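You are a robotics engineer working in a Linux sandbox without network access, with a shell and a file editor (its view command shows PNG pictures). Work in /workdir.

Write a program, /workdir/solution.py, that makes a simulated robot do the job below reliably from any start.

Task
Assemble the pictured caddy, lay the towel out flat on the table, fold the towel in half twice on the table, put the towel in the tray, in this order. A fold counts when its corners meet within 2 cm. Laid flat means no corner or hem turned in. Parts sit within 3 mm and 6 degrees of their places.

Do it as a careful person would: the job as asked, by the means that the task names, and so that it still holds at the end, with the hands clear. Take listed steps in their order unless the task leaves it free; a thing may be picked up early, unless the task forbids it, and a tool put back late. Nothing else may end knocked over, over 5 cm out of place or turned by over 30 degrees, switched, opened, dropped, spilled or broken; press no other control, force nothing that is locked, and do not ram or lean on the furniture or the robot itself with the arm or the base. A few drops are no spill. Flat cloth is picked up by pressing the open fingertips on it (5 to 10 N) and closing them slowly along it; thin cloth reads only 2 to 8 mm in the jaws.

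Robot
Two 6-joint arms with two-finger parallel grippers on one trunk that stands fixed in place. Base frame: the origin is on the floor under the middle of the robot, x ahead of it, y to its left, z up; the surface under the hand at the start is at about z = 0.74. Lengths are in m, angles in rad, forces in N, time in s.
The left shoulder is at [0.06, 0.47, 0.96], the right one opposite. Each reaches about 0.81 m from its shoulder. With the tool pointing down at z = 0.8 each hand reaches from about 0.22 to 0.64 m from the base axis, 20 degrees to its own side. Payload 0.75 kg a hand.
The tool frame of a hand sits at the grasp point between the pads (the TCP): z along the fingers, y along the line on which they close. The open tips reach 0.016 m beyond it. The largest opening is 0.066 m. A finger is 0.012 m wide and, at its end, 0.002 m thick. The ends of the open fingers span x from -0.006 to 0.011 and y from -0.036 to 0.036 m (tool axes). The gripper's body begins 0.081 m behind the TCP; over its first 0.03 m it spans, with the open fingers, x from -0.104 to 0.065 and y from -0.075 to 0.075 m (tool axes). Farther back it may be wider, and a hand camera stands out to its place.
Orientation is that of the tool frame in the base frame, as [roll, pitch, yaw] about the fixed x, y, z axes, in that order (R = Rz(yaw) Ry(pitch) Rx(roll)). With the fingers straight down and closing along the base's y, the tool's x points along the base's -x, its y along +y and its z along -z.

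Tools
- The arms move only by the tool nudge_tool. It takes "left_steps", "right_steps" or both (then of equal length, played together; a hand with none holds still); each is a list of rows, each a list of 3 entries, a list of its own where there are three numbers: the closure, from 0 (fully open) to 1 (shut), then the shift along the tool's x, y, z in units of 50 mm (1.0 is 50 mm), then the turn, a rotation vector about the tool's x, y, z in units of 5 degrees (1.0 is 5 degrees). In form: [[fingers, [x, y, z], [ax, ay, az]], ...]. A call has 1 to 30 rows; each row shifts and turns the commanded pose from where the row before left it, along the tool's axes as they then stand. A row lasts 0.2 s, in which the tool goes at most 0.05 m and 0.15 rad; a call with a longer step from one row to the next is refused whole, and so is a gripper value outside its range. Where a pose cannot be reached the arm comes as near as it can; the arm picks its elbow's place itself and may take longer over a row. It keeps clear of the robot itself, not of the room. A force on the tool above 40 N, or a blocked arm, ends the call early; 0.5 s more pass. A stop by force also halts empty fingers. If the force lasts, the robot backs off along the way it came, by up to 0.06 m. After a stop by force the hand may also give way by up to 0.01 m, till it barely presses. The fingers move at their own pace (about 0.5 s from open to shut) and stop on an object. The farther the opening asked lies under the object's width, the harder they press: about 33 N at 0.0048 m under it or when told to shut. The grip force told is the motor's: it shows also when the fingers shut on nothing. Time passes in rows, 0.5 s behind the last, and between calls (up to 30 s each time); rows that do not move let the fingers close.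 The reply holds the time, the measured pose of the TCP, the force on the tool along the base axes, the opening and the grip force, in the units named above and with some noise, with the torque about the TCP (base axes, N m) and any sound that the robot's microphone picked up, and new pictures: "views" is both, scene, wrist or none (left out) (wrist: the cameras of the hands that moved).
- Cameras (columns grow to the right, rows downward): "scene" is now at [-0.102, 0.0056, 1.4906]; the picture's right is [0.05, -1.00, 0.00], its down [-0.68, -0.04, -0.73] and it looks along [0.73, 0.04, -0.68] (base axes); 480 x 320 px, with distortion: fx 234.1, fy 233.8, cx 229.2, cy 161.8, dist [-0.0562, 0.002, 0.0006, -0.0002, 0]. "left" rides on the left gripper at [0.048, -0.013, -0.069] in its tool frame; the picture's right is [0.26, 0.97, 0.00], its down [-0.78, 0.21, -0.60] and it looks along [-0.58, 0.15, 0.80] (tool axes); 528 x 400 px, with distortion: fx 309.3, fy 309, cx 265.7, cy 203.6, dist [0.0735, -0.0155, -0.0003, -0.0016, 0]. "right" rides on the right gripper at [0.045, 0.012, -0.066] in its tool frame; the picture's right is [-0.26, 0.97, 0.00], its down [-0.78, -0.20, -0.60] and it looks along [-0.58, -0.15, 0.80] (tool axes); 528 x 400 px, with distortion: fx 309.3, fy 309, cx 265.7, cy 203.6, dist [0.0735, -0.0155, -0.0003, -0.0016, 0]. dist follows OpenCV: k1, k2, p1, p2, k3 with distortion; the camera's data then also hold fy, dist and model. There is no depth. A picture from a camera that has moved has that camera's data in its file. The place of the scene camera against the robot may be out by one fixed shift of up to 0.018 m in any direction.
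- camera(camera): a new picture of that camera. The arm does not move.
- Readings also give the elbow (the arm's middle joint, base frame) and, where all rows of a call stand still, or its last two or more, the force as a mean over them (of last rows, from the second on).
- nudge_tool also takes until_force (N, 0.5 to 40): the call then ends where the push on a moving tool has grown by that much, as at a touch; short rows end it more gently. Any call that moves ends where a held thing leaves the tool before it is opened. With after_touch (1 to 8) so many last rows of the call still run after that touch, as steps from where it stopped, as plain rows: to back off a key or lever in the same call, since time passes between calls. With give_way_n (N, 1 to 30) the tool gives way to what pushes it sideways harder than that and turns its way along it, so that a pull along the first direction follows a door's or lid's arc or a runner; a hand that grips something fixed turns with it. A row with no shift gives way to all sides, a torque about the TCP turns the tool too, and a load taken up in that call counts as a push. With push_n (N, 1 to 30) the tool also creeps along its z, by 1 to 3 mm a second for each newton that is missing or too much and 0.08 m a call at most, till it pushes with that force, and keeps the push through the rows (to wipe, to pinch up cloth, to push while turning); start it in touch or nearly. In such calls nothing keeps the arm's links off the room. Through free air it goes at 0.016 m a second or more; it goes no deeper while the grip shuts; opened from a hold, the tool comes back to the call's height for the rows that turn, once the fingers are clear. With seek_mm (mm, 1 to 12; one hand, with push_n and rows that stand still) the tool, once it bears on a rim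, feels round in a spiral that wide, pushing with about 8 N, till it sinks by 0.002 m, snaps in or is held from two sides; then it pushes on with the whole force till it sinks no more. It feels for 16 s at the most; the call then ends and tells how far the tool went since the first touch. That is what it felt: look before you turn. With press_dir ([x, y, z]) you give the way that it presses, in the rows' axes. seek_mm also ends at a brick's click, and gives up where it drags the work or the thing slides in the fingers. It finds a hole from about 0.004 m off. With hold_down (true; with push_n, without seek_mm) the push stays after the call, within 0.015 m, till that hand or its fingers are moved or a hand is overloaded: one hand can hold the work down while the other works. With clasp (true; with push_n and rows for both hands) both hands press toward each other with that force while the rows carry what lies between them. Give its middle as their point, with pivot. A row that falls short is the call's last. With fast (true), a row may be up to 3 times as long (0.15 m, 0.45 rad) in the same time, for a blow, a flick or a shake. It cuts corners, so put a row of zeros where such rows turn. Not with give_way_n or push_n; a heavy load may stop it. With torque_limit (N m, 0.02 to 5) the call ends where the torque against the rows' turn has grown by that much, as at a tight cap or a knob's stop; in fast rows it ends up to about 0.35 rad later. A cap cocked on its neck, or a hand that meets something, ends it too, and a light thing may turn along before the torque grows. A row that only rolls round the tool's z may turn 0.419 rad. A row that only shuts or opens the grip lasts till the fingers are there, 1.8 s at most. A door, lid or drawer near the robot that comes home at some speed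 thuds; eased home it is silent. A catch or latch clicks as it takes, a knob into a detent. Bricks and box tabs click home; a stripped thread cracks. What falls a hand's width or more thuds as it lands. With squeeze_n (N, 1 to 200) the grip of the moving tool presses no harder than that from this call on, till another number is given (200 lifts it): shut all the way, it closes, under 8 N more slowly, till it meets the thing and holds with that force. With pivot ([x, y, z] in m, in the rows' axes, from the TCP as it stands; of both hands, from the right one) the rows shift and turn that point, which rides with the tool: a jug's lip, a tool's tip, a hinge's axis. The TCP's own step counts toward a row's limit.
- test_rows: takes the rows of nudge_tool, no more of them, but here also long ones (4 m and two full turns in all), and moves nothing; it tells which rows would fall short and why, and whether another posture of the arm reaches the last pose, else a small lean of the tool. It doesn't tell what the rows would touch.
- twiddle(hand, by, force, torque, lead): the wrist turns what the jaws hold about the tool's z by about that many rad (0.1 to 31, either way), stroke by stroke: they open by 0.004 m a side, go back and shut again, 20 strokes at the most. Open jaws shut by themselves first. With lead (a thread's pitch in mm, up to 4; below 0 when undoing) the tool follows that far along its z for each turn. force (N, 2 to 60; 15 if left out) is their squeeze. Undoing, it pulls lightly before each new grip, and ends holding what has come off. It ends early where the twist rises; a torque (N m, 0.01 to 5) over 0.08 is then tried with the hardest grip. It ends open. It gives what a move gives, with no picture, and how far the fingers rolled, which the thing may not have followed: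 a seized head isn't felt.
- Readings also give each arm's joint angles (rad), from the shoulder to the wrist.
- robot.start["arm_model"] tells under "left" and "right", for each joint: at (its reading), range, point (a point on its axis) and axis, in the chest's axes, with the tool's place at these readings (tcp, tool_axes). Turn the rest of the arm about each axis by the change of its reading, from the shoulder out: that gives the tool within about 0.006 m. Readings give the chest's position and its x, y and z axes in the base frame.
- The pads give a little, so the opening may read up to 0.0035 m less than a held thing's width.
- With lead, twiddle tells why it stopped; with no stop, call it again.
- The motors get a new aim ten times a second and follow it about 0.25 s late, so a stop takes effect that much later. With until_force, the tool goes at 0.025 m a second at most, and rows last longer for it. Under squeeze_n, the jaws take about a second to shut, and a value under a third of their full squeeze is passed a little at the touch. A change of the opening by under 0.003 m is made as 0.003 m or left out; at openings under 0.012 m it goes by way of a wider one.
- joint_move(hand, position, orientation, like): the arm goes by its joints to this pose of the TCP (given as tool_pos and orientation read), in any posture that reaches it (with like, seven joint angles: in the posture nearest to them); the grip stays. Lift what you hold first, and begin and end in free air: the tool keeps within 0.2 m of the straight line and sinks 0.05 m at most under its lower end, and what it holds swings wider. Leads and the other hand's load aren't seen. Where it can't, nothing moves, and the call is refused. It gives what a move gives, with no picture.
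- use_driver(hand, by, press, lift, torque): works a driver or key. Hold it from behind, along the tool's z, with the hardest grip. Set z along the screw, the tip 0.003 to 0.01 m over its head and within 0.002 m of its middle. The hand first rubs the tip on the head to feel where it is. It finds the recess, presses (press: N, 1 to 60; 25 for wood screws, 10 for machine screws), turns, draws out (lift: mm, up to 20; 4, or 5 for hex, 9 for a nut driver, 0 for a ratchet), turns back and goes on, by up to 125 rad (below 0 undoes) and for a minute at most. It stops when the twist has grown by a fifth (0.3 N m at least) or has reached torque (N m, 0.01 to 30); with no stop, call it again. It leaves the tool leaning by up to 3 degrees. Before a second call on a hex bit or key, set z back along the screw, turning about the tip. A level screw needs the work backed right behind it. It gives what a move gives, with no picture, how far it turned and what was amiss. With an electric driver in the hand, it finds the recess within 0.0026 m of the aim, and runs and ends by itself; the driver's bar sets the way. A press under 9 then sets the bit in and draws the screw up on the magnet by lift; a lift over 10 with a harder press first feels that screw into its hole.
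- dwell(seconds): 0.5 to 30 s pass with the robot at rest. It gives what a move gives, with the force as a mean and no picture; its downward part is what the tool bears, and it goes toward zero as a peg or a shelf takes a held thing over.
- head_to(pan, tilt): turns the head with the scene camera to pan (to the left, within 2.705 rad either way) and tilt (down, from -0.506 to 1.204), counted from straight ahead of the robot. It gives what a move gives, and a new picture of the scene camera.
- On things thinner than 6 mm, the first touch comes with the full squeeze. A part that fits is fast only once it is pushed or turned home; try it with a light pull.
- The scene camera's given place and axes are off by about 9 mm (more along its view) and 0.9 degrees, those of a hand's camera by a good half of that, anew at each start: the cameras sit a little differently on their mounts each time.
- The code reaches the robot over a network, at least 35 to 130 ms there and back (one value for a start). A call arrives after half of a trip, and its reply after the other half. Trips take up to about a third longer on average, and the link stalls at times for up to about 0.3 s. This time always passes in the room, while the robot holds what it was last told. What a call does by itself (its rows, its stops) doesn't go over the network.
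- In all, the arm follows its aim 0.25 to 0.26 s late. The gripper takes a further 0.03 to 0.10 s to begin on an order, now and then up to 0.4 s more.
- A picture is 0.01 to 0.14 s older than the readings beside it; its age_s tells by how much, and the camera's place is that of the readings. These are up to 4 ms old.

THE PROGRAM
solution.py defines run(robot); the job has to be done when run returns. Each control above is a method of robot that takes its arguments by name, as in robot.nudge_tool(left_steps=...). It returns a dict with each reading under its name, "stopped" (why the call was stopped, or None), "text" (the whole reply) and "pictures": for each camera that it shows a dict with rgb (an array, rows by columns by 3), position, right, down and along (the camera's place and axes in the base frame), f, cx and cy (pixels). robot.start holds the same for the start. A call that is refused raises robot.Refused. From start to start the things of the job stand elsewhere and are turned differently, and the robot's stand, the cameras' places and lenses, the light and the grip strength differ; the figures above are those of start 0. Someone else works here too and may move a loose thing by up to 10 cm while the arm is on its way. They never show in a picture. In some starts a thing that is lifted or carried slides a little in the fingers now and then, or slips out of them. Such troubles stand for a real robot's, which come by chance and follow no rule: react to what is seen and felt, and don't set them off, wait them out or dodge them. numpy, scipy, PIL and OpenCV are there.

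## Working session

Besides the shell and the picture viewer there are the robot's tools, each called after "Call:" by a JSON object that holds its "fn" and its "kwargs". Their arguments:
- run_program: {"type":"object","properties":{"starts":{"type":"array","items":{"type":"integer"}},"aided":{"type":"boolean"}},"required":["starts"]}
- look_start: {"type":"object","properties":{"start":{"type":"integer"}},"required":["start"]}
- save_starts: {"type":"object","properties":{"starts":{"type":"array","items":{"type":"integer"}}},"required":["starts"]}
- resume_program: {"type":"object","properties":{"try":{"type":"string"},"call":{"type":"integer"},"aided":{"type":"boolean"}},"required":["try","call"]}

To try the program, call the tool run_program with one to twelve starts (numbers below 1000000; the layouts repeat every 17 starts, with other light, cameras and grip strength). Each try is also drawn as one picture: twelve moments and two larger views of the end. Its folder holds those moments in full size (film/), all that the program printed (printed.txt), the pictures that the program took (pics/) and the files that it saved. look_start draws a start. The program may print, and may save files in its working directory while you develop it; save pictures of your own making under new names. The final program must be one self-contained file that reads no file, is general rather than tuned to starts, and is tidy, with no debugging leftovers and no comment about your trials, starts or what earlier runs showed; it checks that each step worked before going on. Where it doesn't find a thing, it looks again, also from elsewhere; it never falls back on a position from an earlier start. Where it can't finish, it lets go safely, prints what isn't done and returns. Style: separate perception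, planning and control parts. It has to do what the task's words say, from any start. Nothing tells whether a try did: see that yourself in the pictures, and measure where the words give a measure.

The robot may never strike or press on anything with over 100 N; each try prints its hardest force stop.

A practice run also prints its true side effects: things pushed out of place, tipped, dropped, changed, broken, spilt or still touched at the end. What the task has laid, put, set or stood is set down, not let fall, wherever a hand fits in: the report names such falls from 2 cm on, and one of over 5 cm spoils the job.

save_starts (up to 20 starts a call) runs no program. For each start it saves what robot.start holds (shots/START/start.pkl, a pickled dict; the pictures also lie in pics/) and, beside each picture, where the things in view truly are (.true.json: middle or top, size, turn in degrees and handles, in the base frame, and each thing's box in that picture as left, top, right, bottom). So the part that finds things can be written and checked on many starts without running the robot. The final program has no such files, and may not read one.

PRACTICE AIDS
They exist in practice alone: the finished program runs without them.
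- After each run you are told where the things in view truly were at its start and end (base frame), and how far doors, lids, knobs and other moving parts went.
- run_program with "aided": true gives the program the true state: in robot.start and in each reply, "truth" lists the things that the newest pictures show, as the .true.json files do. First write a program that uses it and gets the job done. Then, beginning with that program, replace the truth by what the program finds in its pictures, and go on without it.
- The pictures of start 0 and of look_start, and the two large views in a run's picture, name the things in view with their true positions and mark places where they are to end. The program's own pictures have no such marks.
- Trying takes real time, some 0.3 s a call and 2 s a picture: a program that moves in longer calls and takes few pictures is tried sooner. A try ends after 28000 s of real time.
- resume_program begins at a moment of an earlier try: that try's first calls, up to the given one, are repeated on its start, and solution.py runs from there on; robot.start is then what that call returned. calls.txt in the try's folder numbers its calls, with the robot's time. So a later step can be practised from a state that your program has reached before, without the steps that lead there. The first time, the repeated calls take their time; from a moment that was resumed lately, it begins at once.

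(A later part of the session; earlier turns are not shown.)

```bash
cd /workdir; ls; wc -l src/*.py dev/*.py
```

```text
dev
pics
runs
shots
solution.py
src
start0
view
    25 src/00_head.py
   169 src/10_geometry.py
   362 src/20_fit.py
   124 src/22_things.py
   175 src/24_cloth.py
   129 src/30_planning.py
    34 src/32_lane.py
   242 src/40_control.py
    68 src/42_cloth.py
    57 src/50_task.py
   328 src/54_towel.py
    28 dev/an1.py
     6 dev/an1c.py
    34 dev/an2.py
    25 dev/an3.py
    24 dev/an4.py
    11 dev/an5.py
    22 dev/an6.py
     7 dev/an7.py
     9 dev/build.py
    15 dev/col.py
    75 dev/d.py
    16 dev/ex.py
    43 dev/fake.py
    58 dev/fing.py
    40 dev/fing2.py
    86 dev/fit0.py
    49 dev/fit1.py
    52 dev/fit2.py
    34 dev/g.py
     8 dev/last.py
  1733 dev/lib.py
    14 dev/mont.py
    13 dev/sc.py
    17 dev/t.py
     8 dev/t10.py
     9 dev/t11.py
    15 dev/t2.py
    14 dev/t3.py
    11 dev/t4.py
     9 dev/t5.py
    25 dev/t6.py
     5 dev/t7.py
     8 dev/t8.py
    16 dev/t9.py
    14 dev/tw.py
    59 dev/wrap.py
   110 dev/x.py
  4435 total
```

```bash
cd /workdir; cat src/54_towel.py
```

```text
# ======================================================================================
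# The task: the towel
# ======================================================================================

ROUNDS = 12
OFF_CLOTH = 0.006   # how far beyond an edge the outer finger is set down
INSET = 0.017       # how far from its end a hem is pinched
IN_FINGERS = 0.02   # about so much of an edge stands up between the fingers
TILTS = {1: 0.025, 2: 0.11, 4: 0.17}    # by layers: the tilt that brings the outer finger to the table
OPENINGS = {1: 0.04, 2: 0.046, 4: 0.05}
HANG = TOWEL_LENGTH - IN_FINGERS


class TowelHands:
    """The ways in which the two hands look at the towel, take it, carry it and let it go."""

    def __init__(self, place):
        self.place, self.rig = place, place.rig
        self.arms = self.left, self.right = place.rig.left, place.rig.right
        self.lane = Lane(place.near_edge, place.left_edge, place.tray)

    @property
    def span(self):
        return length(self.left.tips - self.right.tips)

    def outline(self):
        return Outline([self.rig.look()], self.lane.chart, self.place.bare)

    def survey(self):
        self.place.rest(*self.arms)
        return self.outline()

    def close_up(self, view, place):
        return Outline([view], Chart(place - 0.12, place + 0.12, 0.001), self.place.bare)

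    def look_closely(self, poses):
        """Outlines that some hands see from just behind their poses."""
        motions = [arm.plan().swing(backed_off(arm.model, tool, 0.12), 0.25, opening=OPENING) for arm, tool in poses.items()]
        return [self.close_up(view, fingertips(tool)) for view, tool in zip(self.rig.play(*motions, look=True), poses.values())]

    def edge_pinch(self, arm, outline, inner, axis, widest, layers=1, **limits):
        """The pose that has the outer finger on the table beside the cloth, for a line through `inner`."""
        options = [(cost, outline.border(inner, way) + (OPENINGS[layers] / 2 - OFF_CLOTH) * heading(way)[:2], way)
                   for cost, way in swerves(axis, widest)]
        return pinch_pose(arm.model, options, TABLE + 0.0005 * layers, TILTS[layers], **limits)

    def take_tip(self, arm, tip, outline):
        """Pinches up a tip of the towel."""
        for _ in range(3):
            outline, = self.look_closely({arm: self.edge_pinch(arm, outline, tip.inside(0.024), tip.inward, 1.5)})
            tip = outline.tip_toward(tip.inward + np.pi, tip.place, 0.05)
            pinch(self.rig, {arm: self.edge_pinch(arm, outline, tip.inside(0.024), tip.inward, 1.5)}, OPENINGS[1])
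            if arm.holds:
                return
        raise Failure("a tip of the towel could not be pinched up")

    def take_side(self, outline, corners, layers=1):
        """Pinches up the near side of the towel at its left and right corner. Returns where these lay."""
        yaw = bearing(corners[0] - corners[1]) - np.pi / 2
        inward = {self.left: yaw - np.pi / 2, self.right: yaw + np.pi / 2}
        corners, outlines = dict(zip(self.arms, corners)), dict.fromkeys(self.arms, outline)
        lean = apart(length(corners[self.left] - corners[self.right]) - 2 * INSET)

        def grasp(arm):
            inner = corners[arm] + INSET * (heading(yaw) + heading(inward[arm]))[:2]
            return self.edge_pinch(arm, outlines[arm], inner, yaw, 0.6, layers, like=inward[arm], least_lean=lean)

        for _ in range(3):
            arms = [arm for arm in self.arms if not arm.holds]
            outlines.update(zip(arms, self.look_closely({arm: grasp(arm) for arm in arms})))
            for arm in arms:
                corners[arm] = outlines[arm].corner(corners[arm], yaw + np.pi, inward[arm] + np.pi)
            pinch(self.rig, {arm: grasp(arm) for arm in arms}, OPENINGS[layers])
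            if self.left.holds and self.right.holds:
                return np.array(list(corners.values()))
        raise Failure("a side of the towel could not be pinched up")

    def along(self, stations, middle, span):
        """Places for both hands at stations (ahead, height) of the lane."""
        return [[self.lane.at(ahead, middle + side * span / 2, height) for side in (1, -1)] for ahead, height in stations]

    def carry_both(self, pairs, speed=0.15, landing=False, **options):
        """Carries a hem through pairs of places for the left and the right hand. For a landing,
        the fingertips end level."""
        routes, rotations = dict(zip(self.arms, zip(*pairs))), {}
        for arm in self.arms:
            rotations[arm] = [abreast(arm.side, bearing(a - b) - np.pi / 2, length(a - b)) for a, b in pairs]
            if landing:
                yaw, end = upright_yaw(pose(rotations[arm][-1])), routes[arm][-1]
                ways = [(cost, end, way) for cost, way in swerves(yaw + np.pi / 2, 0.7)]
                lean = apart(length(pairs[-1][0] - pairs[-1][1]))
                rotations[arm][-1] = pinch_pose(arm.model, ways, end[2], like=yaw, least_lean=lean)[:3, :3]
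        return carry(self.rig, routes, speed, rotations, **options)

    def farthest(self, across, height):
        """How far ahead in the lane the right hand gets."""
        rotation = abreast("right", self.lane.yaw, 1.0)
        for ahead in np.arange(0.34, 0.1, -0.01):
            joints = reaching(self.right.model, self.lane.at(ahead, across, height), rotation)
            if joints is not None and stretch(joints) < 0.59:
                return ahead
        raise Failure("the lane is out of the right arm's reach")

    def let_go(self):
        """Lowers whatever the hands hold onto the free table and takes them away."""
        holding = [arm for arm in self.arms if arm.holds and arm.tips[2] > TABLE + 0.05]
        with contextlib.suppress(Failure):
            if len(holding) == 2:
                self.carry_both(self.along([(0.08, 0.4), (0.2, 0.04)], 0.2, min(self.span, 0.4)))
            elif holding:
                arm, (ahead, across) = holding[0], (0.3, 0.24) if self.left.holds else (0.15, 0.1)
                route = [point(arm.tips, TABLE + 0.45), self.lane.at(0.13, across, 0.5), self.lane.at(ahead, across, 0.04)]
                carry(self.rig, {arm: route})
        low = [arm for arm in self.arms if arm.opening < OPENING or arm.tips[2] < TABLE + 0.1]
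        if low:
            release(self.rig, low, OPENING)
        self.place.rest(*self.arms)


class Spreading(TowelHands):
    """Takes the towel from a heap to lying flat, with its length along the lane."""

    def free_corner(self, outline):
        """The tip of the heap that looks most like a corner of the towel, and the outline that shows it."""
        middle = point(outline.contour.mean(0), TABLE)
        views = [self.rig.look()] + self.place.survey(self.left, [middle], middle + [-0.1, -0.05, 0.36],
                                                      middle + [0.03, 0.08, 0.42], 2)
        outline = Outline(views, self.lane.chart, self.place.bare)
        tips = [tip for tip in outline.tips(0.04, 2.6) if length(tip.place - self.left.model.shoulder[:2, 3]) < 0.66]
        if not tips:
            raise Failure("the towel shows no tip to take it by")
        return min(tips, key=lambda tip: abs(tip.angle - np.pi / 2) + 150 * tip.roughness
                   - 6 * length(tip.place - middle[:2])), outline

    def trail(self):
        """Hangs the towel from the left hand and trails it over the table. Returns its tail, and
        the outline that shows it."""
        arm, lane, way = self.left, self.lane, 0.25
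        room = np.sqrt(0.66**2 - (lane.at(0, 0.04)[1] - self.right.model.shoulder[1, 3])**2)
        start = lane.at(np.clip(room - lane.at(0, 0)[0] - 0.07, -0.03, 0.03), 0.02)
        carry(self.rig, {arm: [arm.tips + 0.2 * UP]}, 0.2)
        hanging = reaching(arm.model, start + 0.57 * UP, pointing_down(way - np.pi / 2))
        self.rig.play(arm.plan().swing(hanging, 0.25).wait(2))
        route = [start + run * heading(way) + height * UP for run, height in ((0.05, 0.55), (0.22, 0.43), (0.39, 0.36))]
        for _ in range(3):
            carry(self.rig, {arm: route})
            outline = self.outline()
            tail = outline.tip_toward(way + np.pi)
            if lane.local(tail.place)[0] > 0.02:
                return tail, outline
            route = [arm.tips + 0.04 * heading(way + 0.5)]
        raise Failure("the towel's tail is not to be seen")

    def take_diagonal(self, tip, outline):
        """Takes one corner with the left hand and the opposite one with the right. The tail of a
        hanging towel is a corner, and it lies far off only if the hand holds one too."""
        for _ in range(3):
            self.take_tip(self.left, tip, outline)
            tip, outline = self.trail()
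            if length(tip.place - self.left.tips[:2]) > 0.215:
                return self.take_tip(self.right, tip, outline)
            carry(self.rig, {self.left: [self.lane.at(0.4, 0.24, 0.03)]})
            release(self.rig, [self.left])
        raise Failure("no corner of the towel was caught")

    def lay_diagonal(self):
        """Lays the towel down doubled along its diagonal, so that its other two corners lie out as
        peaks, with the right one on top. Returns that peak, and the outline that shows it."""
        lane, middle, span = self.lane, 0.23, 0.49
        far = min(0.3, self.farthest(middle - span / 2, 0.09))
        self.carry_both([[lane.at(0.2, 0.33, 0.4), lane.at(0.09, middle - span / 2, 0.26)]], 0.2)
        for stations, way in (([(0.02, 0.31), (0.12, 0.25), (far - 0.07, 0.17), (far, 0.09)], -1),
                              ([(far, 0.31), (0.2, 0.25), (0.12, 0.17), (0.05, 0.09)], 1)):
            self.carry_both(self.along(stations, middle, span))
            outline = self.outline()
            peaks = [tip for tip in outline.tips(0.045) if way * np.cos(tip.inward) < -0.6
                     and way * (lane.local(tip.place)[0] - stations[-1][0]) > 0.1 and abs(lane.local(tip.place)[1] - middle) < 0.2]
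            peaks = sorted(sorted(peaks, key=lambda tip: -way * tip.place[0])[:2], key=lambda tip: -tip.place[1])
            if len(peaks) == 2 and not uppermost_peak(outline, *peaks):
                return peaks[1], outline
        raise Failure("the towel did not open along its diagonal")

    def turn_hem_in(self, span):
        """Lays the towel, held by a short hem, so that its free hem lies flat near the robot."""
        middle = TOWEL_WIDTH / 2
        far = min(0.3, self.farthest(middle - span / 2, HANG - 0.13), self.farthest(middle - span / 2, 0.04))
        self.carry_both(self.along([(0.16, 0.3), (0.08, HANG + 0.05), (0.02, HANG + 0.04)], middle, span), 0.2)
        self.carry_both(self.along([(0.1, HANG - 0.015), (0.19, HANG - 0.06), (far, HANG - 0.14), (far, 0.22),
                                    (far - 0.05, 0.13), (far, 0.04)], middle, span))
        release(self.rig, self.arms)

    def open_up(self, outline):
        """From a heap to a towel whose near hem lies straight."""
        self.take_diagonal(*self.free_corner(outline))
        peak, outline = self.lay_diagonal()
        carry(self.rig, {self.left: [point(self.left.tips + [0, -0.03, 0], TABLE + 0.015)]})
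        release(self.rig, [self.left])
        self.take_tip(self.left, peak, outline)
        self.turn_hem_in(0.275)

    def swing_out(self, span, throw=(3, 3, 1)):
        middle, height = TOWEL_WIDTH / 2, HANG + 0.04
        far = self.farthest(middle - span / 2, height)
        self.carry_both(self.along([(0.1, 0.25), (0.16, height), (far - 0.08, height)], middle, span), 0.2)
        self.carry_both(self.along([(far - 0.08, height), (0.02, height), (far, height), (far, height - 0.03),
                                    (far - 0.06, 0.3), (0.13, 0.12)], middle, span), rows=(5, *throw, 2, 3), fast=True)

    def fling_flat(self, span):
        """Swings the hanging towel out, lands its free hem far away and draws it flat toward the robot."""
        self.swing_out(span)
        self.carry_both(self.along([(0.075, 0.035), (0.055, 0.005)], TOWEL_WIDTH / 2, span), 0.12, landing=True)
        release(self.rig, self.arms)

    def lay_flat(self):
        """Works on the towel till it lies flat; returns its sheet."""
        relaid = 0
        for _ in range(ROUNDS):
            try:
                outline = self.survey()
                if lies_as(sheet := Sheet(outline), TOWEL_WIDTH, TOWEL_LENGTH):
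                    return sheet
                corners = np.array([outline.tip_toward(self.lane.yaw + side * 2.4).place for side in (1, -1)])
                hem = length(corners[0] - corners[1])
                if outline.area < 0.4 * TOWEL_LENGTH * TOWEL_WIDTH or not 0.26 < hem < 0.36 or relaid == 4:
                    relaid = 0
                    self.open_up(outline)
                    continue
                relaid += 1
                self.take_side(outline, corners)
                if hem > TOWEL_WIDTH - 0.025:
                    self.fling_flat(self.span - 0.003)
                else:
                    self.turn_hem_in(self.span)
            except Failure as failure:
                report(failure)
                self.let_go()
        raise Failure("the towel could not be laid flat")


def report(failure):
    print("trying again:", failure)


def lies_as(sheet, across, ahead):
    """Whether the sheet is a neat rectangle of this size."""
    return (np.abs(sheet.sides - [across, ahead] * 2).max() < 0.022 and sheet.flaw < 0.018
            and all(abs(tip.angle - np.pi / 2) < 0.45 and tip.bluntness < 0.008 for tip in sheet.tips))


class Folding(TowelHands):
    """Folds the flat towel twice and puts it in the tray."""

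    def far_edge(self, outline, sheet):
        """Where the sheet's far edge meets the lines of its sides."""
        edge = outline.edge(sheet.corners[2:].mean(0), sheet.yaw, sheet.sides[2] / 2 - 0.025, 0.06)
        return np.array([crossing(edge, (corner, heading(sheet.yaw)[:2])) for corner in sheet.corners[[3, 2]]])

    def fold(self, sheet, layers, crease):
        """Lays the near side on the far one, with the crease that far ahead in the lane. Lifting
        the near side draws the far one in, within reach of both arms."""
        ahead, across = heading(sheet.yaw)[:2], heading(sheet.yaw + np.pi / 2)[:2]
        half = sheet.sides[1::2].mean() / 2
        corners = self.take_side(sheet.outline, sheet.corners[:2], layers)
        self.carry_both([[point(arm.tips[:2] - 0.012 * ahead, TABLE + 0.006) for arm in self.arms]], 0.06)
        moved = (self.far_edge(self.outline(), sheet) - self.far_edge(sheet.outline, sheet)) @ ahead
        tips = np.array([arm.tips[:2] for arm in self.arms])
        standing_up, insets = (tips - corners) @ ahead - moved, (tips - corners) @ across
        self.noted(standing_up, insets, moved)

        middle, span = self.lane.local(tips.mean(0))[1], self.span - 0.002
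        middle = np.clip(middle, span / 2 + INSET, span / 2 + INSET + 0.02)
        lift = (half - IN_FINGERS - 0.02) / 0.66
        self.carry_both(self.along([(crease - 0.02, 0.4 * lift), (crease - 0.02, lift), (crease - 0.02, half - 0.04)], middle, span))
        self.rig.look()
        views = self.carry_both(self.along([(crease + half - 0.09, 0.08)], middle, span), 0.12, look=True)
        goals = self.far_corners(views, self.along([(crease + half, 0)], middle, span + 2 * INSET)[0])
        across = unit(goals[0] - goals[1])
        goals += np.outer(insets, across) - np.outer(standing_up, [across[1], -across[0]])
        self.carry_both([[point(goal - back * ahead, TABLE + height) for goal in goals]
                         for back, height in ((0.025, 0.035), (0.0, 0.004 + 0.003 * layers))], 0.1, landing=True)
        release(self.rig, self.arms)

    def noted(self, *values):
        pass

    def far_corners(self, views, guesses):
        yaw = self.lane.yaw
        return np.array([self.close_up(view, guess).corner(guess, yaw, yaw + side * np.pi / 2)
                         for view, guess, side in zip(views, guesses, (1, -1))])

    def turn_round(self, sheet):
        """Turns the doubled towel clockwise on the table, till its crease lies on the left."""
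        lane, paths = self.lane, {}
        start, end = point(sheet.corners.mean(0), TABLE), lane.at(0.21, 0.125)
        bulge = lane.at(0.2, 0.19) - (start + end) / 2
        angle = lane.yaw - np.pi / 2 - sheet.yaw
        for arm, side in zip(self.arms, (1, -1)):
            paths[arm] = []
            for share in np.linspace(0, 1, 26):
                yaw = sheet.yaw + share * angle
                place = (start + share * (end - start) + 4 * share * (1 - share) * bulge
                         + rot_z(yaw) @ [-side * 0.06, side * (0.138 + 0.002 * share), 0.004])
                tool = arm.model.tool(arm.plan().reach(place, pointing_down(yaw + 0.8 - side * np.pi / 2), relaxed=0.58))
                paths[arm].append(standing(place, place[2], tool[:3, :3]))
        drag(self.rig, paths)

    def put_in_tray(self, sheet):
        """Lifts the folded towel by its crease and draws it over the tray's left rim, as far as
        the left arm reaches."""
        tray = self.place.tray.pose()
        self.take_side(sheet.outline, sheet.corners[:2], 4)
        span, hang = self.span - 0.002, TOWEL_WIDTH / 2 - IN_FINGERS

        def beside(y, height):
            return [apply(tray, [side * span / 2 - 0.01, y, height]) for side in (-1, 1)]

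        start = np.array([point(arm.tips + [0.02, 0, 0], TABLE + hang + 0.05) for arm in self.arms])
        middle, goal = start.mean(0), np.array(beside(0.17, hang + 0.05))
        angle = wrap(bearing(goal[0] - goal[1]) - bearing(start[0] - start[1]))
        self.carry_both([start] + [(start - middle) @ rot_z(share * angle).T + middle + share * (goal.mean(0) - middle)
                                   for share in np.linspace(0.2, 1, 5)])
        rotation = abreast("left", self.place.tray.yaw + np.pi / 2, span)
        for end in np.arange(IN_FINGERS - TOWEL_WIDTH / 4, 0.08, 0.005):
            joints = reaching(self.left.model, beside(end, 0.022)[0], rotation)
            if joints is not None and stretch(joints) < 0.595:
                break
        self.carry_both([beside(0.14, hang + 0.005), beside((0.12 + end) / 2, 0.085), beside(end + 0.02, 0.04), beside(end, 0.022)], 0.1)
        release(self.rig, self.arms, 0.022)
```

```bash
cd /workdir; cat src/00_head.py src/10_geometry.py src/30_planning.py src/32_lane.py
```

```text
"""Assemble the sink caddy, lay the towel flat, fold it twice and put it in the tray.

The program has five parts: geometry, perception, planning, control and the task itself.
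All poses are 4 x 4 matrices in the base frame; lengths are in m, angles in rad.
"""
import contextlib
import itertools

import cv2
import numpy as np
from scipy.ndimage import gaussian_filter1d, minimum_filter1d
from scipy.spatial.transform import Rotation

TABLE = 0.74        # height of the table top
FINGER_TIP = 0.016  # from the TCP to the ends of the fingers
OPENING = 0.066     # largest opening of a gripper
UP = np.array([0.0, 0.0, 1.0])


class Failure(Exception):
    """A step of the job did not work."""


class Stopped(Failure):
    """A move ended early."""
# ======================================================================================
# Geometry: poses and the kinematics of the arms
# ======================================================================================

def unit(vector):
    vector = np.asarray(vector, float)
    return vector / np.maximum(np.linalg.norm(vector, axis=-1, keepdims=True), 1e-12)


def length(vector):
    return float(np.linalg.norm(vector))


def wrap(angle, period=2 * np.pi):
    return (angle + period / 2) % period - period / 2


def heading(angle):
    return np.array([np.cos(angle), np.sin(angle), 0.0])


def bearing(vector):
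    return float(np.arctan2(vector[1], vector[0]))


def point(xy, z):
    return np.array([xy[0], xy[1], z], float)


def rot_y(angle):
    c, s = np.cos(angle), np.sin(angle)
    return np.array([[c, 0, s], [0, 1, 0], [-s, 0, c]])


def rot_z(angle):
    c, s = np.cos(angle), np.sin(angle)
    return np.array([[c, -s, 0], [s, c, 0], [0, 0, 1]])


def turn(vector):
    return cv2.Rodrigues(np.array(vector, float))[0]


def turn_vector(rotation):
    return cv2.Rodrigues(np.ascontiguousarray(rotation))[0].ravel()


def pose(rotation=np.eye(3), position=(0, 0, 0)):
    matrix = np.eye(4)
    matrix[:3, :3], matrix[:3, 3] = rotation, position
    return matrix


def small_pose(values):
    """The pose for a rotation vector followed by a shift."""
    return pose(turn(values[:3]), values[3:])


def inverse(frame):
    return pose(frame[:3, :3].T, -frame[:3, :3].T @ frame[:3, 3])


def apply(frame, points):
    return np.asarray(points, float) @ frame[:3, :3].T + frame[:3, 3]


def shifted(frame, shift):
    return pose(frame[:3, :3], frame[:3, 3] + shift)


def separation(a, b):
    """Distance and angle between two poses."""
    return length(a[:3, 3] - b[:3, 3]), length(turn_vector(a[:3, :3].T @ b[:3, :3]))


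def blend(a, b, share):
    rotation = a[:3, :3] @ turn(share * turn_vector(a[:3, :3].T @ b[:3, :3]))
    return pose(rotation, a[:3, 3] + share * (b[:3, 3] - a[:3, 3]))


def pointing_down(yaw, lean=0.0, toward=0.0):
    """Tool rotation with the fingers down, closing across the heading `yaw`; the fingers are
    then tipped by `lean` to point toward the heading `toward`."""
    return turn(lean * heading(toward - np.pi / 2)) @ rot_z(yaw) @ np.diag([-1.0, 1.0, -1.0])


UPPER_ARM = np.array([0.06, 0.0, 0.3])
FOREARM = 0.3
WRIST_TO_TCP = 0.1997
JOINT_LOW = np.array([-3.0, -1.78, 0.06, -2.95, -1.78, -2.98])
JOINT_HIGH = np.array([3.0, 1.19, 3.07, 2.95, 2.16, 2.98])
FULL_STRETCH = 0.602  # longest distance from shoulder to wrist that is used


def links(joints):
    """Rotations of the upper arm, forearm and tool; places of the elbow, wrist and TCP."""
    upper = rot_z(joints[0]) @ rot_y(joints[1])
    fore = upper @ rot_y(joints[2])
    tool = fore @ rot_z(joints[3]) @ rot_y(joints[4]) @ rot_z(joints[5])
    elbow = upper @ UPPER_ARM
    wrist = elbow + FOREARM * fore[:, 2]
    return (upper, fore, tool), (elbow, wrist, wrist + WRIST_TO_TCP * tool[:, 2])


def forward(joints):
    """The tool's pose, seen from the shoulder."""
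    rotations, places = links(joints)
    return pose(rotations[2], places[2])


def backward(tool, near=None, stretch=FULL_STRETCH):
    """Joint angles for a tool pose seen from the shoulder, or None if it is too far."""
    wrist = tool[:3, 3] - WRIST_TO_TCP * tool[:3, 2]
    span, upper = length(wrist), length(UPPER_ARM)
    if not 0.12 < span < stretch:
        return None
    waist, slope = bearing(wrist), np.arccos(wrist[2] / span)
    shoulder = (slope - np.arccos((upper**2 + span**2 - FOREARM**2) / (2 * upper * span))
                - np.arctan2(UPPER_ARM[0], UPPER_ARM[2]))
    fore = slope + np.arccos((FOREARM**2 + span**2 - upper**2) / (2 * FOREARM * span))
    m = (rot_z(waist) @ rot_y(fore)).T @ tool[:3, :3]
    joints = np.array([waist, shoulder, fore - shoulder, np.arctan2(m[1, 2], m[0, 2]),
                       np.arccos(np.clip(m[2, 2], -1, 1)), np.arctan2(m[2, 1], -m[2, 0])])
    if near is None:
        return joints
    flipped = joints * [1, 1, 1, 1, -1, 1] + [0, 0, 0, np.pi, 0, np.pi]
    return near + min((wrap(q - near) for q in (joints, flipped)), key=length)


def joint_axes(joints):
    """Each joint's axis and a point on it, seen from the shoulder."""
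    (upper, fore, tool), (elbow, wrist, _) = links(joints)
    axes = [UP, upper[:, 1], upper[:, 1], fore[:, 2], (fore @ rot_z(joints[3]))[:, 1], tool[:, 2]]
    return np.array(axes), np.array([np.zeros(3), np.zeros(3), elbow, wrist, wrist, wrist])


class Unknown:
    """Some numbers that are estimated from pictures, expected within `spread` of zero."""

    def __init__(self, *spread):
        self.spread = np.array(spread, float)
        self.value = np.zeros(len(spread))


class ArmModel:
    """Where an arm's tool and camera truly are for given readings of its joints."""

    def __init__(self, side):
        self.shoulder = pose(position=(0.06, 0.47 if side == "left" else -0.47, 0.96))
        self.offsets = Unknown(0.01, 0.04, 0.04, 0.08, 0.05, 0.05)
        self.stand = Unknown(0.02, 0.02, 0.02, 0.006, 0.006, 0.012)
        self.mount = Unknown(0.01, 0.01, 0.008, 0.006, 0.006, 0.012)
        self.unknowns = [self.offsets, self.stand, self.mount]

    def base(self):
        return self.shoulder @ small_pose(self.stand.value)

    def tool(self, joints):
        return self.base() @ forward(joints + self.offsets.value)

    def solve(self, tool, near=None):
        """Joint readings that bring the tool to this pose, or None if there are none."""
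        offsets = self.offsets.value
        joints = backward(inverse(self.base()) @ tool, None if near is None else near + offsets)
        if joints is None:
            return None
        joints = joints - offsets
        usable = ((joints > JOINT_LOW) & (joints < JOINT_HIGH)).all()
        return joints if usable and length(links(joints)[1][1]) < FULL_STRETCH else None
# ======================================================================================
# Planning: postures from which to look and to grasp
# ======================================================================================

def resting_posture(side):
    """Folded back over the arm's own stand, out of the scene camera's view of the work."""
    return np.array([0.45 if side == "left" else -0.6, -0.75, 1.85, 0.0, 1.75, 0.0])


def gaze(eye_in_tool, eye, target, roll):
    """A tool pose whose camera stands at `eye` and shows the target in the part of its picture
    that the fingers leave free. With roll 0 the fingers close across the base's x axis."""
    sight = unit(eye_in_tool[:3, :3] @ [0.0, -0.33, 1.0])
    start = pointing_down(roll)
    wanted = unit(np.asarray(target) - eye)
    axis = np.cross(start @ sight, wanted)
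    rotation = turn(unit(axis) * np.arctan2(length(axis), start @ sight @ wanted)) @ start
    return pose(rotation, eye - rotation @ eye_in_tool[:3, 3])


def comfortable(joints):
    """Whether a posture exists and keeps the wrist away from its singular and end positions."""
    return joints is not None and joints[4] > 0.3 and abs(joints[3]) < 1.5 and abs(joints[5]) < 2.7


def survey_postures(model, eye_in_tool, targets, low, high, count):
    """Postures, as different as can be, that look at the targets from within a box."""
    random = np.random.default_rng(0)
    found = []
    for attempt in range(1500):
        which = attempt % len(targets)
        eye = random.uniform(low, high)
        sight = targets[which] - eye
        tool = gaze(eye_in_tool, eye, targets[which], random.uniform(-2.4, 2.4))
        joints = model.solve(tool)
        steep = -sight[2] > 0.6 * length(sight)
        if comfortable(joints) and abs(joints[5]) < 1.7 and steep and tool[2, 2] < -0.5:
            found.append((which, joints))
    chosen = []
    for turn_number in range(count):
        options = [q for which, q in found if which == turn_number % len(targets)] or [q for _, q in found]
        if not options:
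            raise Failure("no posture from which to look")
        weights = np.array([1.5, 1.5, 1.5, 1.0, 1.0, 0.6])
        chosen.append(max(options, key=lambda q: min((length((q - c) * weights) for c in chosen), default=0)))
    return chosen


def shortest_tour(start, postures):
    """The postures in an order that always goes on to the nearest."""
    postures, tour = list(postures), [start]
    while postures:
        tour.append(postures.pop(int(np.argmin([length(q - tour[-1]) for q in postures]))))
    return tour[1:]


FINGER_ENDS = np.array([[-0.003, 0, FINGER_TIP], [0.009, 0, FINGER_TIP]])
HOUSING = np.array([[x, y, z] for x in (-0.104, 0.065) for y in (-0.075, 0.075) for z in (-0.081, -0.111)])


def fingertips(tool):
    return apply(tool, FINGER_ENDS).mean(0)


def clears_tray(tool):
    return apply(tool, HOUSING)[:, 2].min() > TABLE + TRAY_SIZE[2] + 0.004


def stretch(joints):
    return length(links(joints)[1][1])


def upright_yaw(tool):
    """The yaw that the tool has once its fingers are swung straight down."""
    axis = np.cross(tool[:3, 2], -UP)
    return bearing(-turn(unit(axis) * np.arctan2(length(axis), -tool[2, 2])) @ tool[:3, 0])


def pinch_pose(model, options, z=TABLE, tilt=0.0, like=None, least_lean=-0.75):
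    """The easiest pose with the fingertips on the level z, for one of the options (cost, place,
    heading from the outer to the inner finger). `tilt` lowers the outer finger; the yaw stays
    within a quarter turn of `like`."""
    found = []
    for cost, place, axis in options:
        for yaw, lean in itertools.product((axis + np.pi / 2, axis - np.pi / 2), np.arange(least_lean, 0.81, 0.05)):
            if like is not None and abs(wrap(yaw - like)) > np.pi / 2:
                continue
            tool = standing(place, z, turn(-tilt * heading(axis + np.pi / 2)) @ pointing_down(yaw, lean, yaw))
            joints = model.solve(tool)
            if comfortable(joints) and comfortable(model.solve(shifted(tool, 0.04 * UP))) and clears_tray(tool):
                found.append((cost + abs(lean) + 0.15 * abs(joints[5]) + 12 * max(0, stretch(joints) - 0.57), tool))
    if not found:
        raise Failure(f"the place {options[0][1][:2].round(2)} is out of reach")
    return min(found, key=lambda entry: entry[0])[1]


def standing(place, z, rotation):
    """The tool pose that has the fingertips over a place and their lowest end on the level z."""
    ends = FINGER_ENDS @ rotation.T
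    return pose(rotation, point(place[:2] - ends.mean(0)[:2], z - ends[:, 2].min()))


def backed_off(model, tool, distance):
    """A posture from which the hand's camera sees the place of the fingertips of a pose."""
    for back in (distance, 0.75 * distance, 0.5 * distance):
        joints = model.solve(tool @ pose(position=(back / 6, 0, -back)))
        if comfortable(joints):
            return joints
    return model.solve(shifted(tool, 0.04 * UP))


def swerves(axis, widest):
    """Headings round a wanted one, each with a cost that grows with its distance from it."""
    return [(2 * abs(swerve), axis + swerve) for swerve in widest * np.linspace(-1, 1, 9)]


def reaching(model, place, rotation, near=None, relaxed=0.585):
    """A posture with the fingertips at a place, for which the tool leans outward from the given
    rotation no more than it takes to keep the wrist within `relaxed` of the shoulder."""
    axis, posture = heading(bearing(place - model.shoulder[:3, 3]) - np.pi / 2), None
    for lean in np.arange(0, 1.9, 0.02):
        leaning = turn(lean * axis) @ rotation
        tool = pose(leaning, place - leaning @ FINGER_ENDS.mean(0))
        joints = model.solve(tool, near)
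        if joints is not None and joints[4] > 0.2 and clears_tray(tool):
            posture = joints
            if stretch(joints) < relaxed:
                break
    return posture
# ======================================================================================
# Planning: where on the table the towel is worked on
# ======================================================================================

class Lane:
    """The free table left of the tray. Its frame lies on the table's near edge and on the lane's
    right border; places in it are given as (ahead, across, height)."""

    def __init__(self, near_edge, left_edge, tray):
        corner = crossing((near_edge.place[:2], near_edge.pose()[:2, 1]), (left_edge.place[:2], left_edge.pose()[:2, 1]))
        table = pose(rot_z(near_edge.yaw - np.pi), point(corner, TABLE))
        free = -apply(inverse(table) @ tray.pose(), TRAY.solids[0])[:, 1].max()
        self.width = min(free - 0.035, max(0.49, corner[1] - 0.02))
        self.frame = table @ pose(position=(0, -self.width, 0))
        self.yaw = bearing(self.frame[:3, 0])
        self.chart = Chart((corner[0] - 0.04, corner[1] - 0.95), (corner[0] + 0.7, corner[1] + 0.04), 0.002)

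    def at(self, ahead, across, height=0.0):
        return apply(self.frame, [ahead, across, height])

    def local(self, place):
        return apply(inverse(self.frame), point(place, TABLE))[:2]


def abreast(side, yaw, span):
    """The rotation of a hand that holds one end of a hem, which is `span` long and lies across the
    heading `yaw`: the camera faces outward, and the hand leans away from the other if they are close."""
    own = yaw + (-np.pi / 2 if side == "left" else np.pi / 2)
    return pointing_down(own, apart(span), own)


def apart(span):
    """How far each hand leans outward if their fingers are this near to each other."""
    return float(np.clip(5 * (0.27 - span), 0, 0.5))
```

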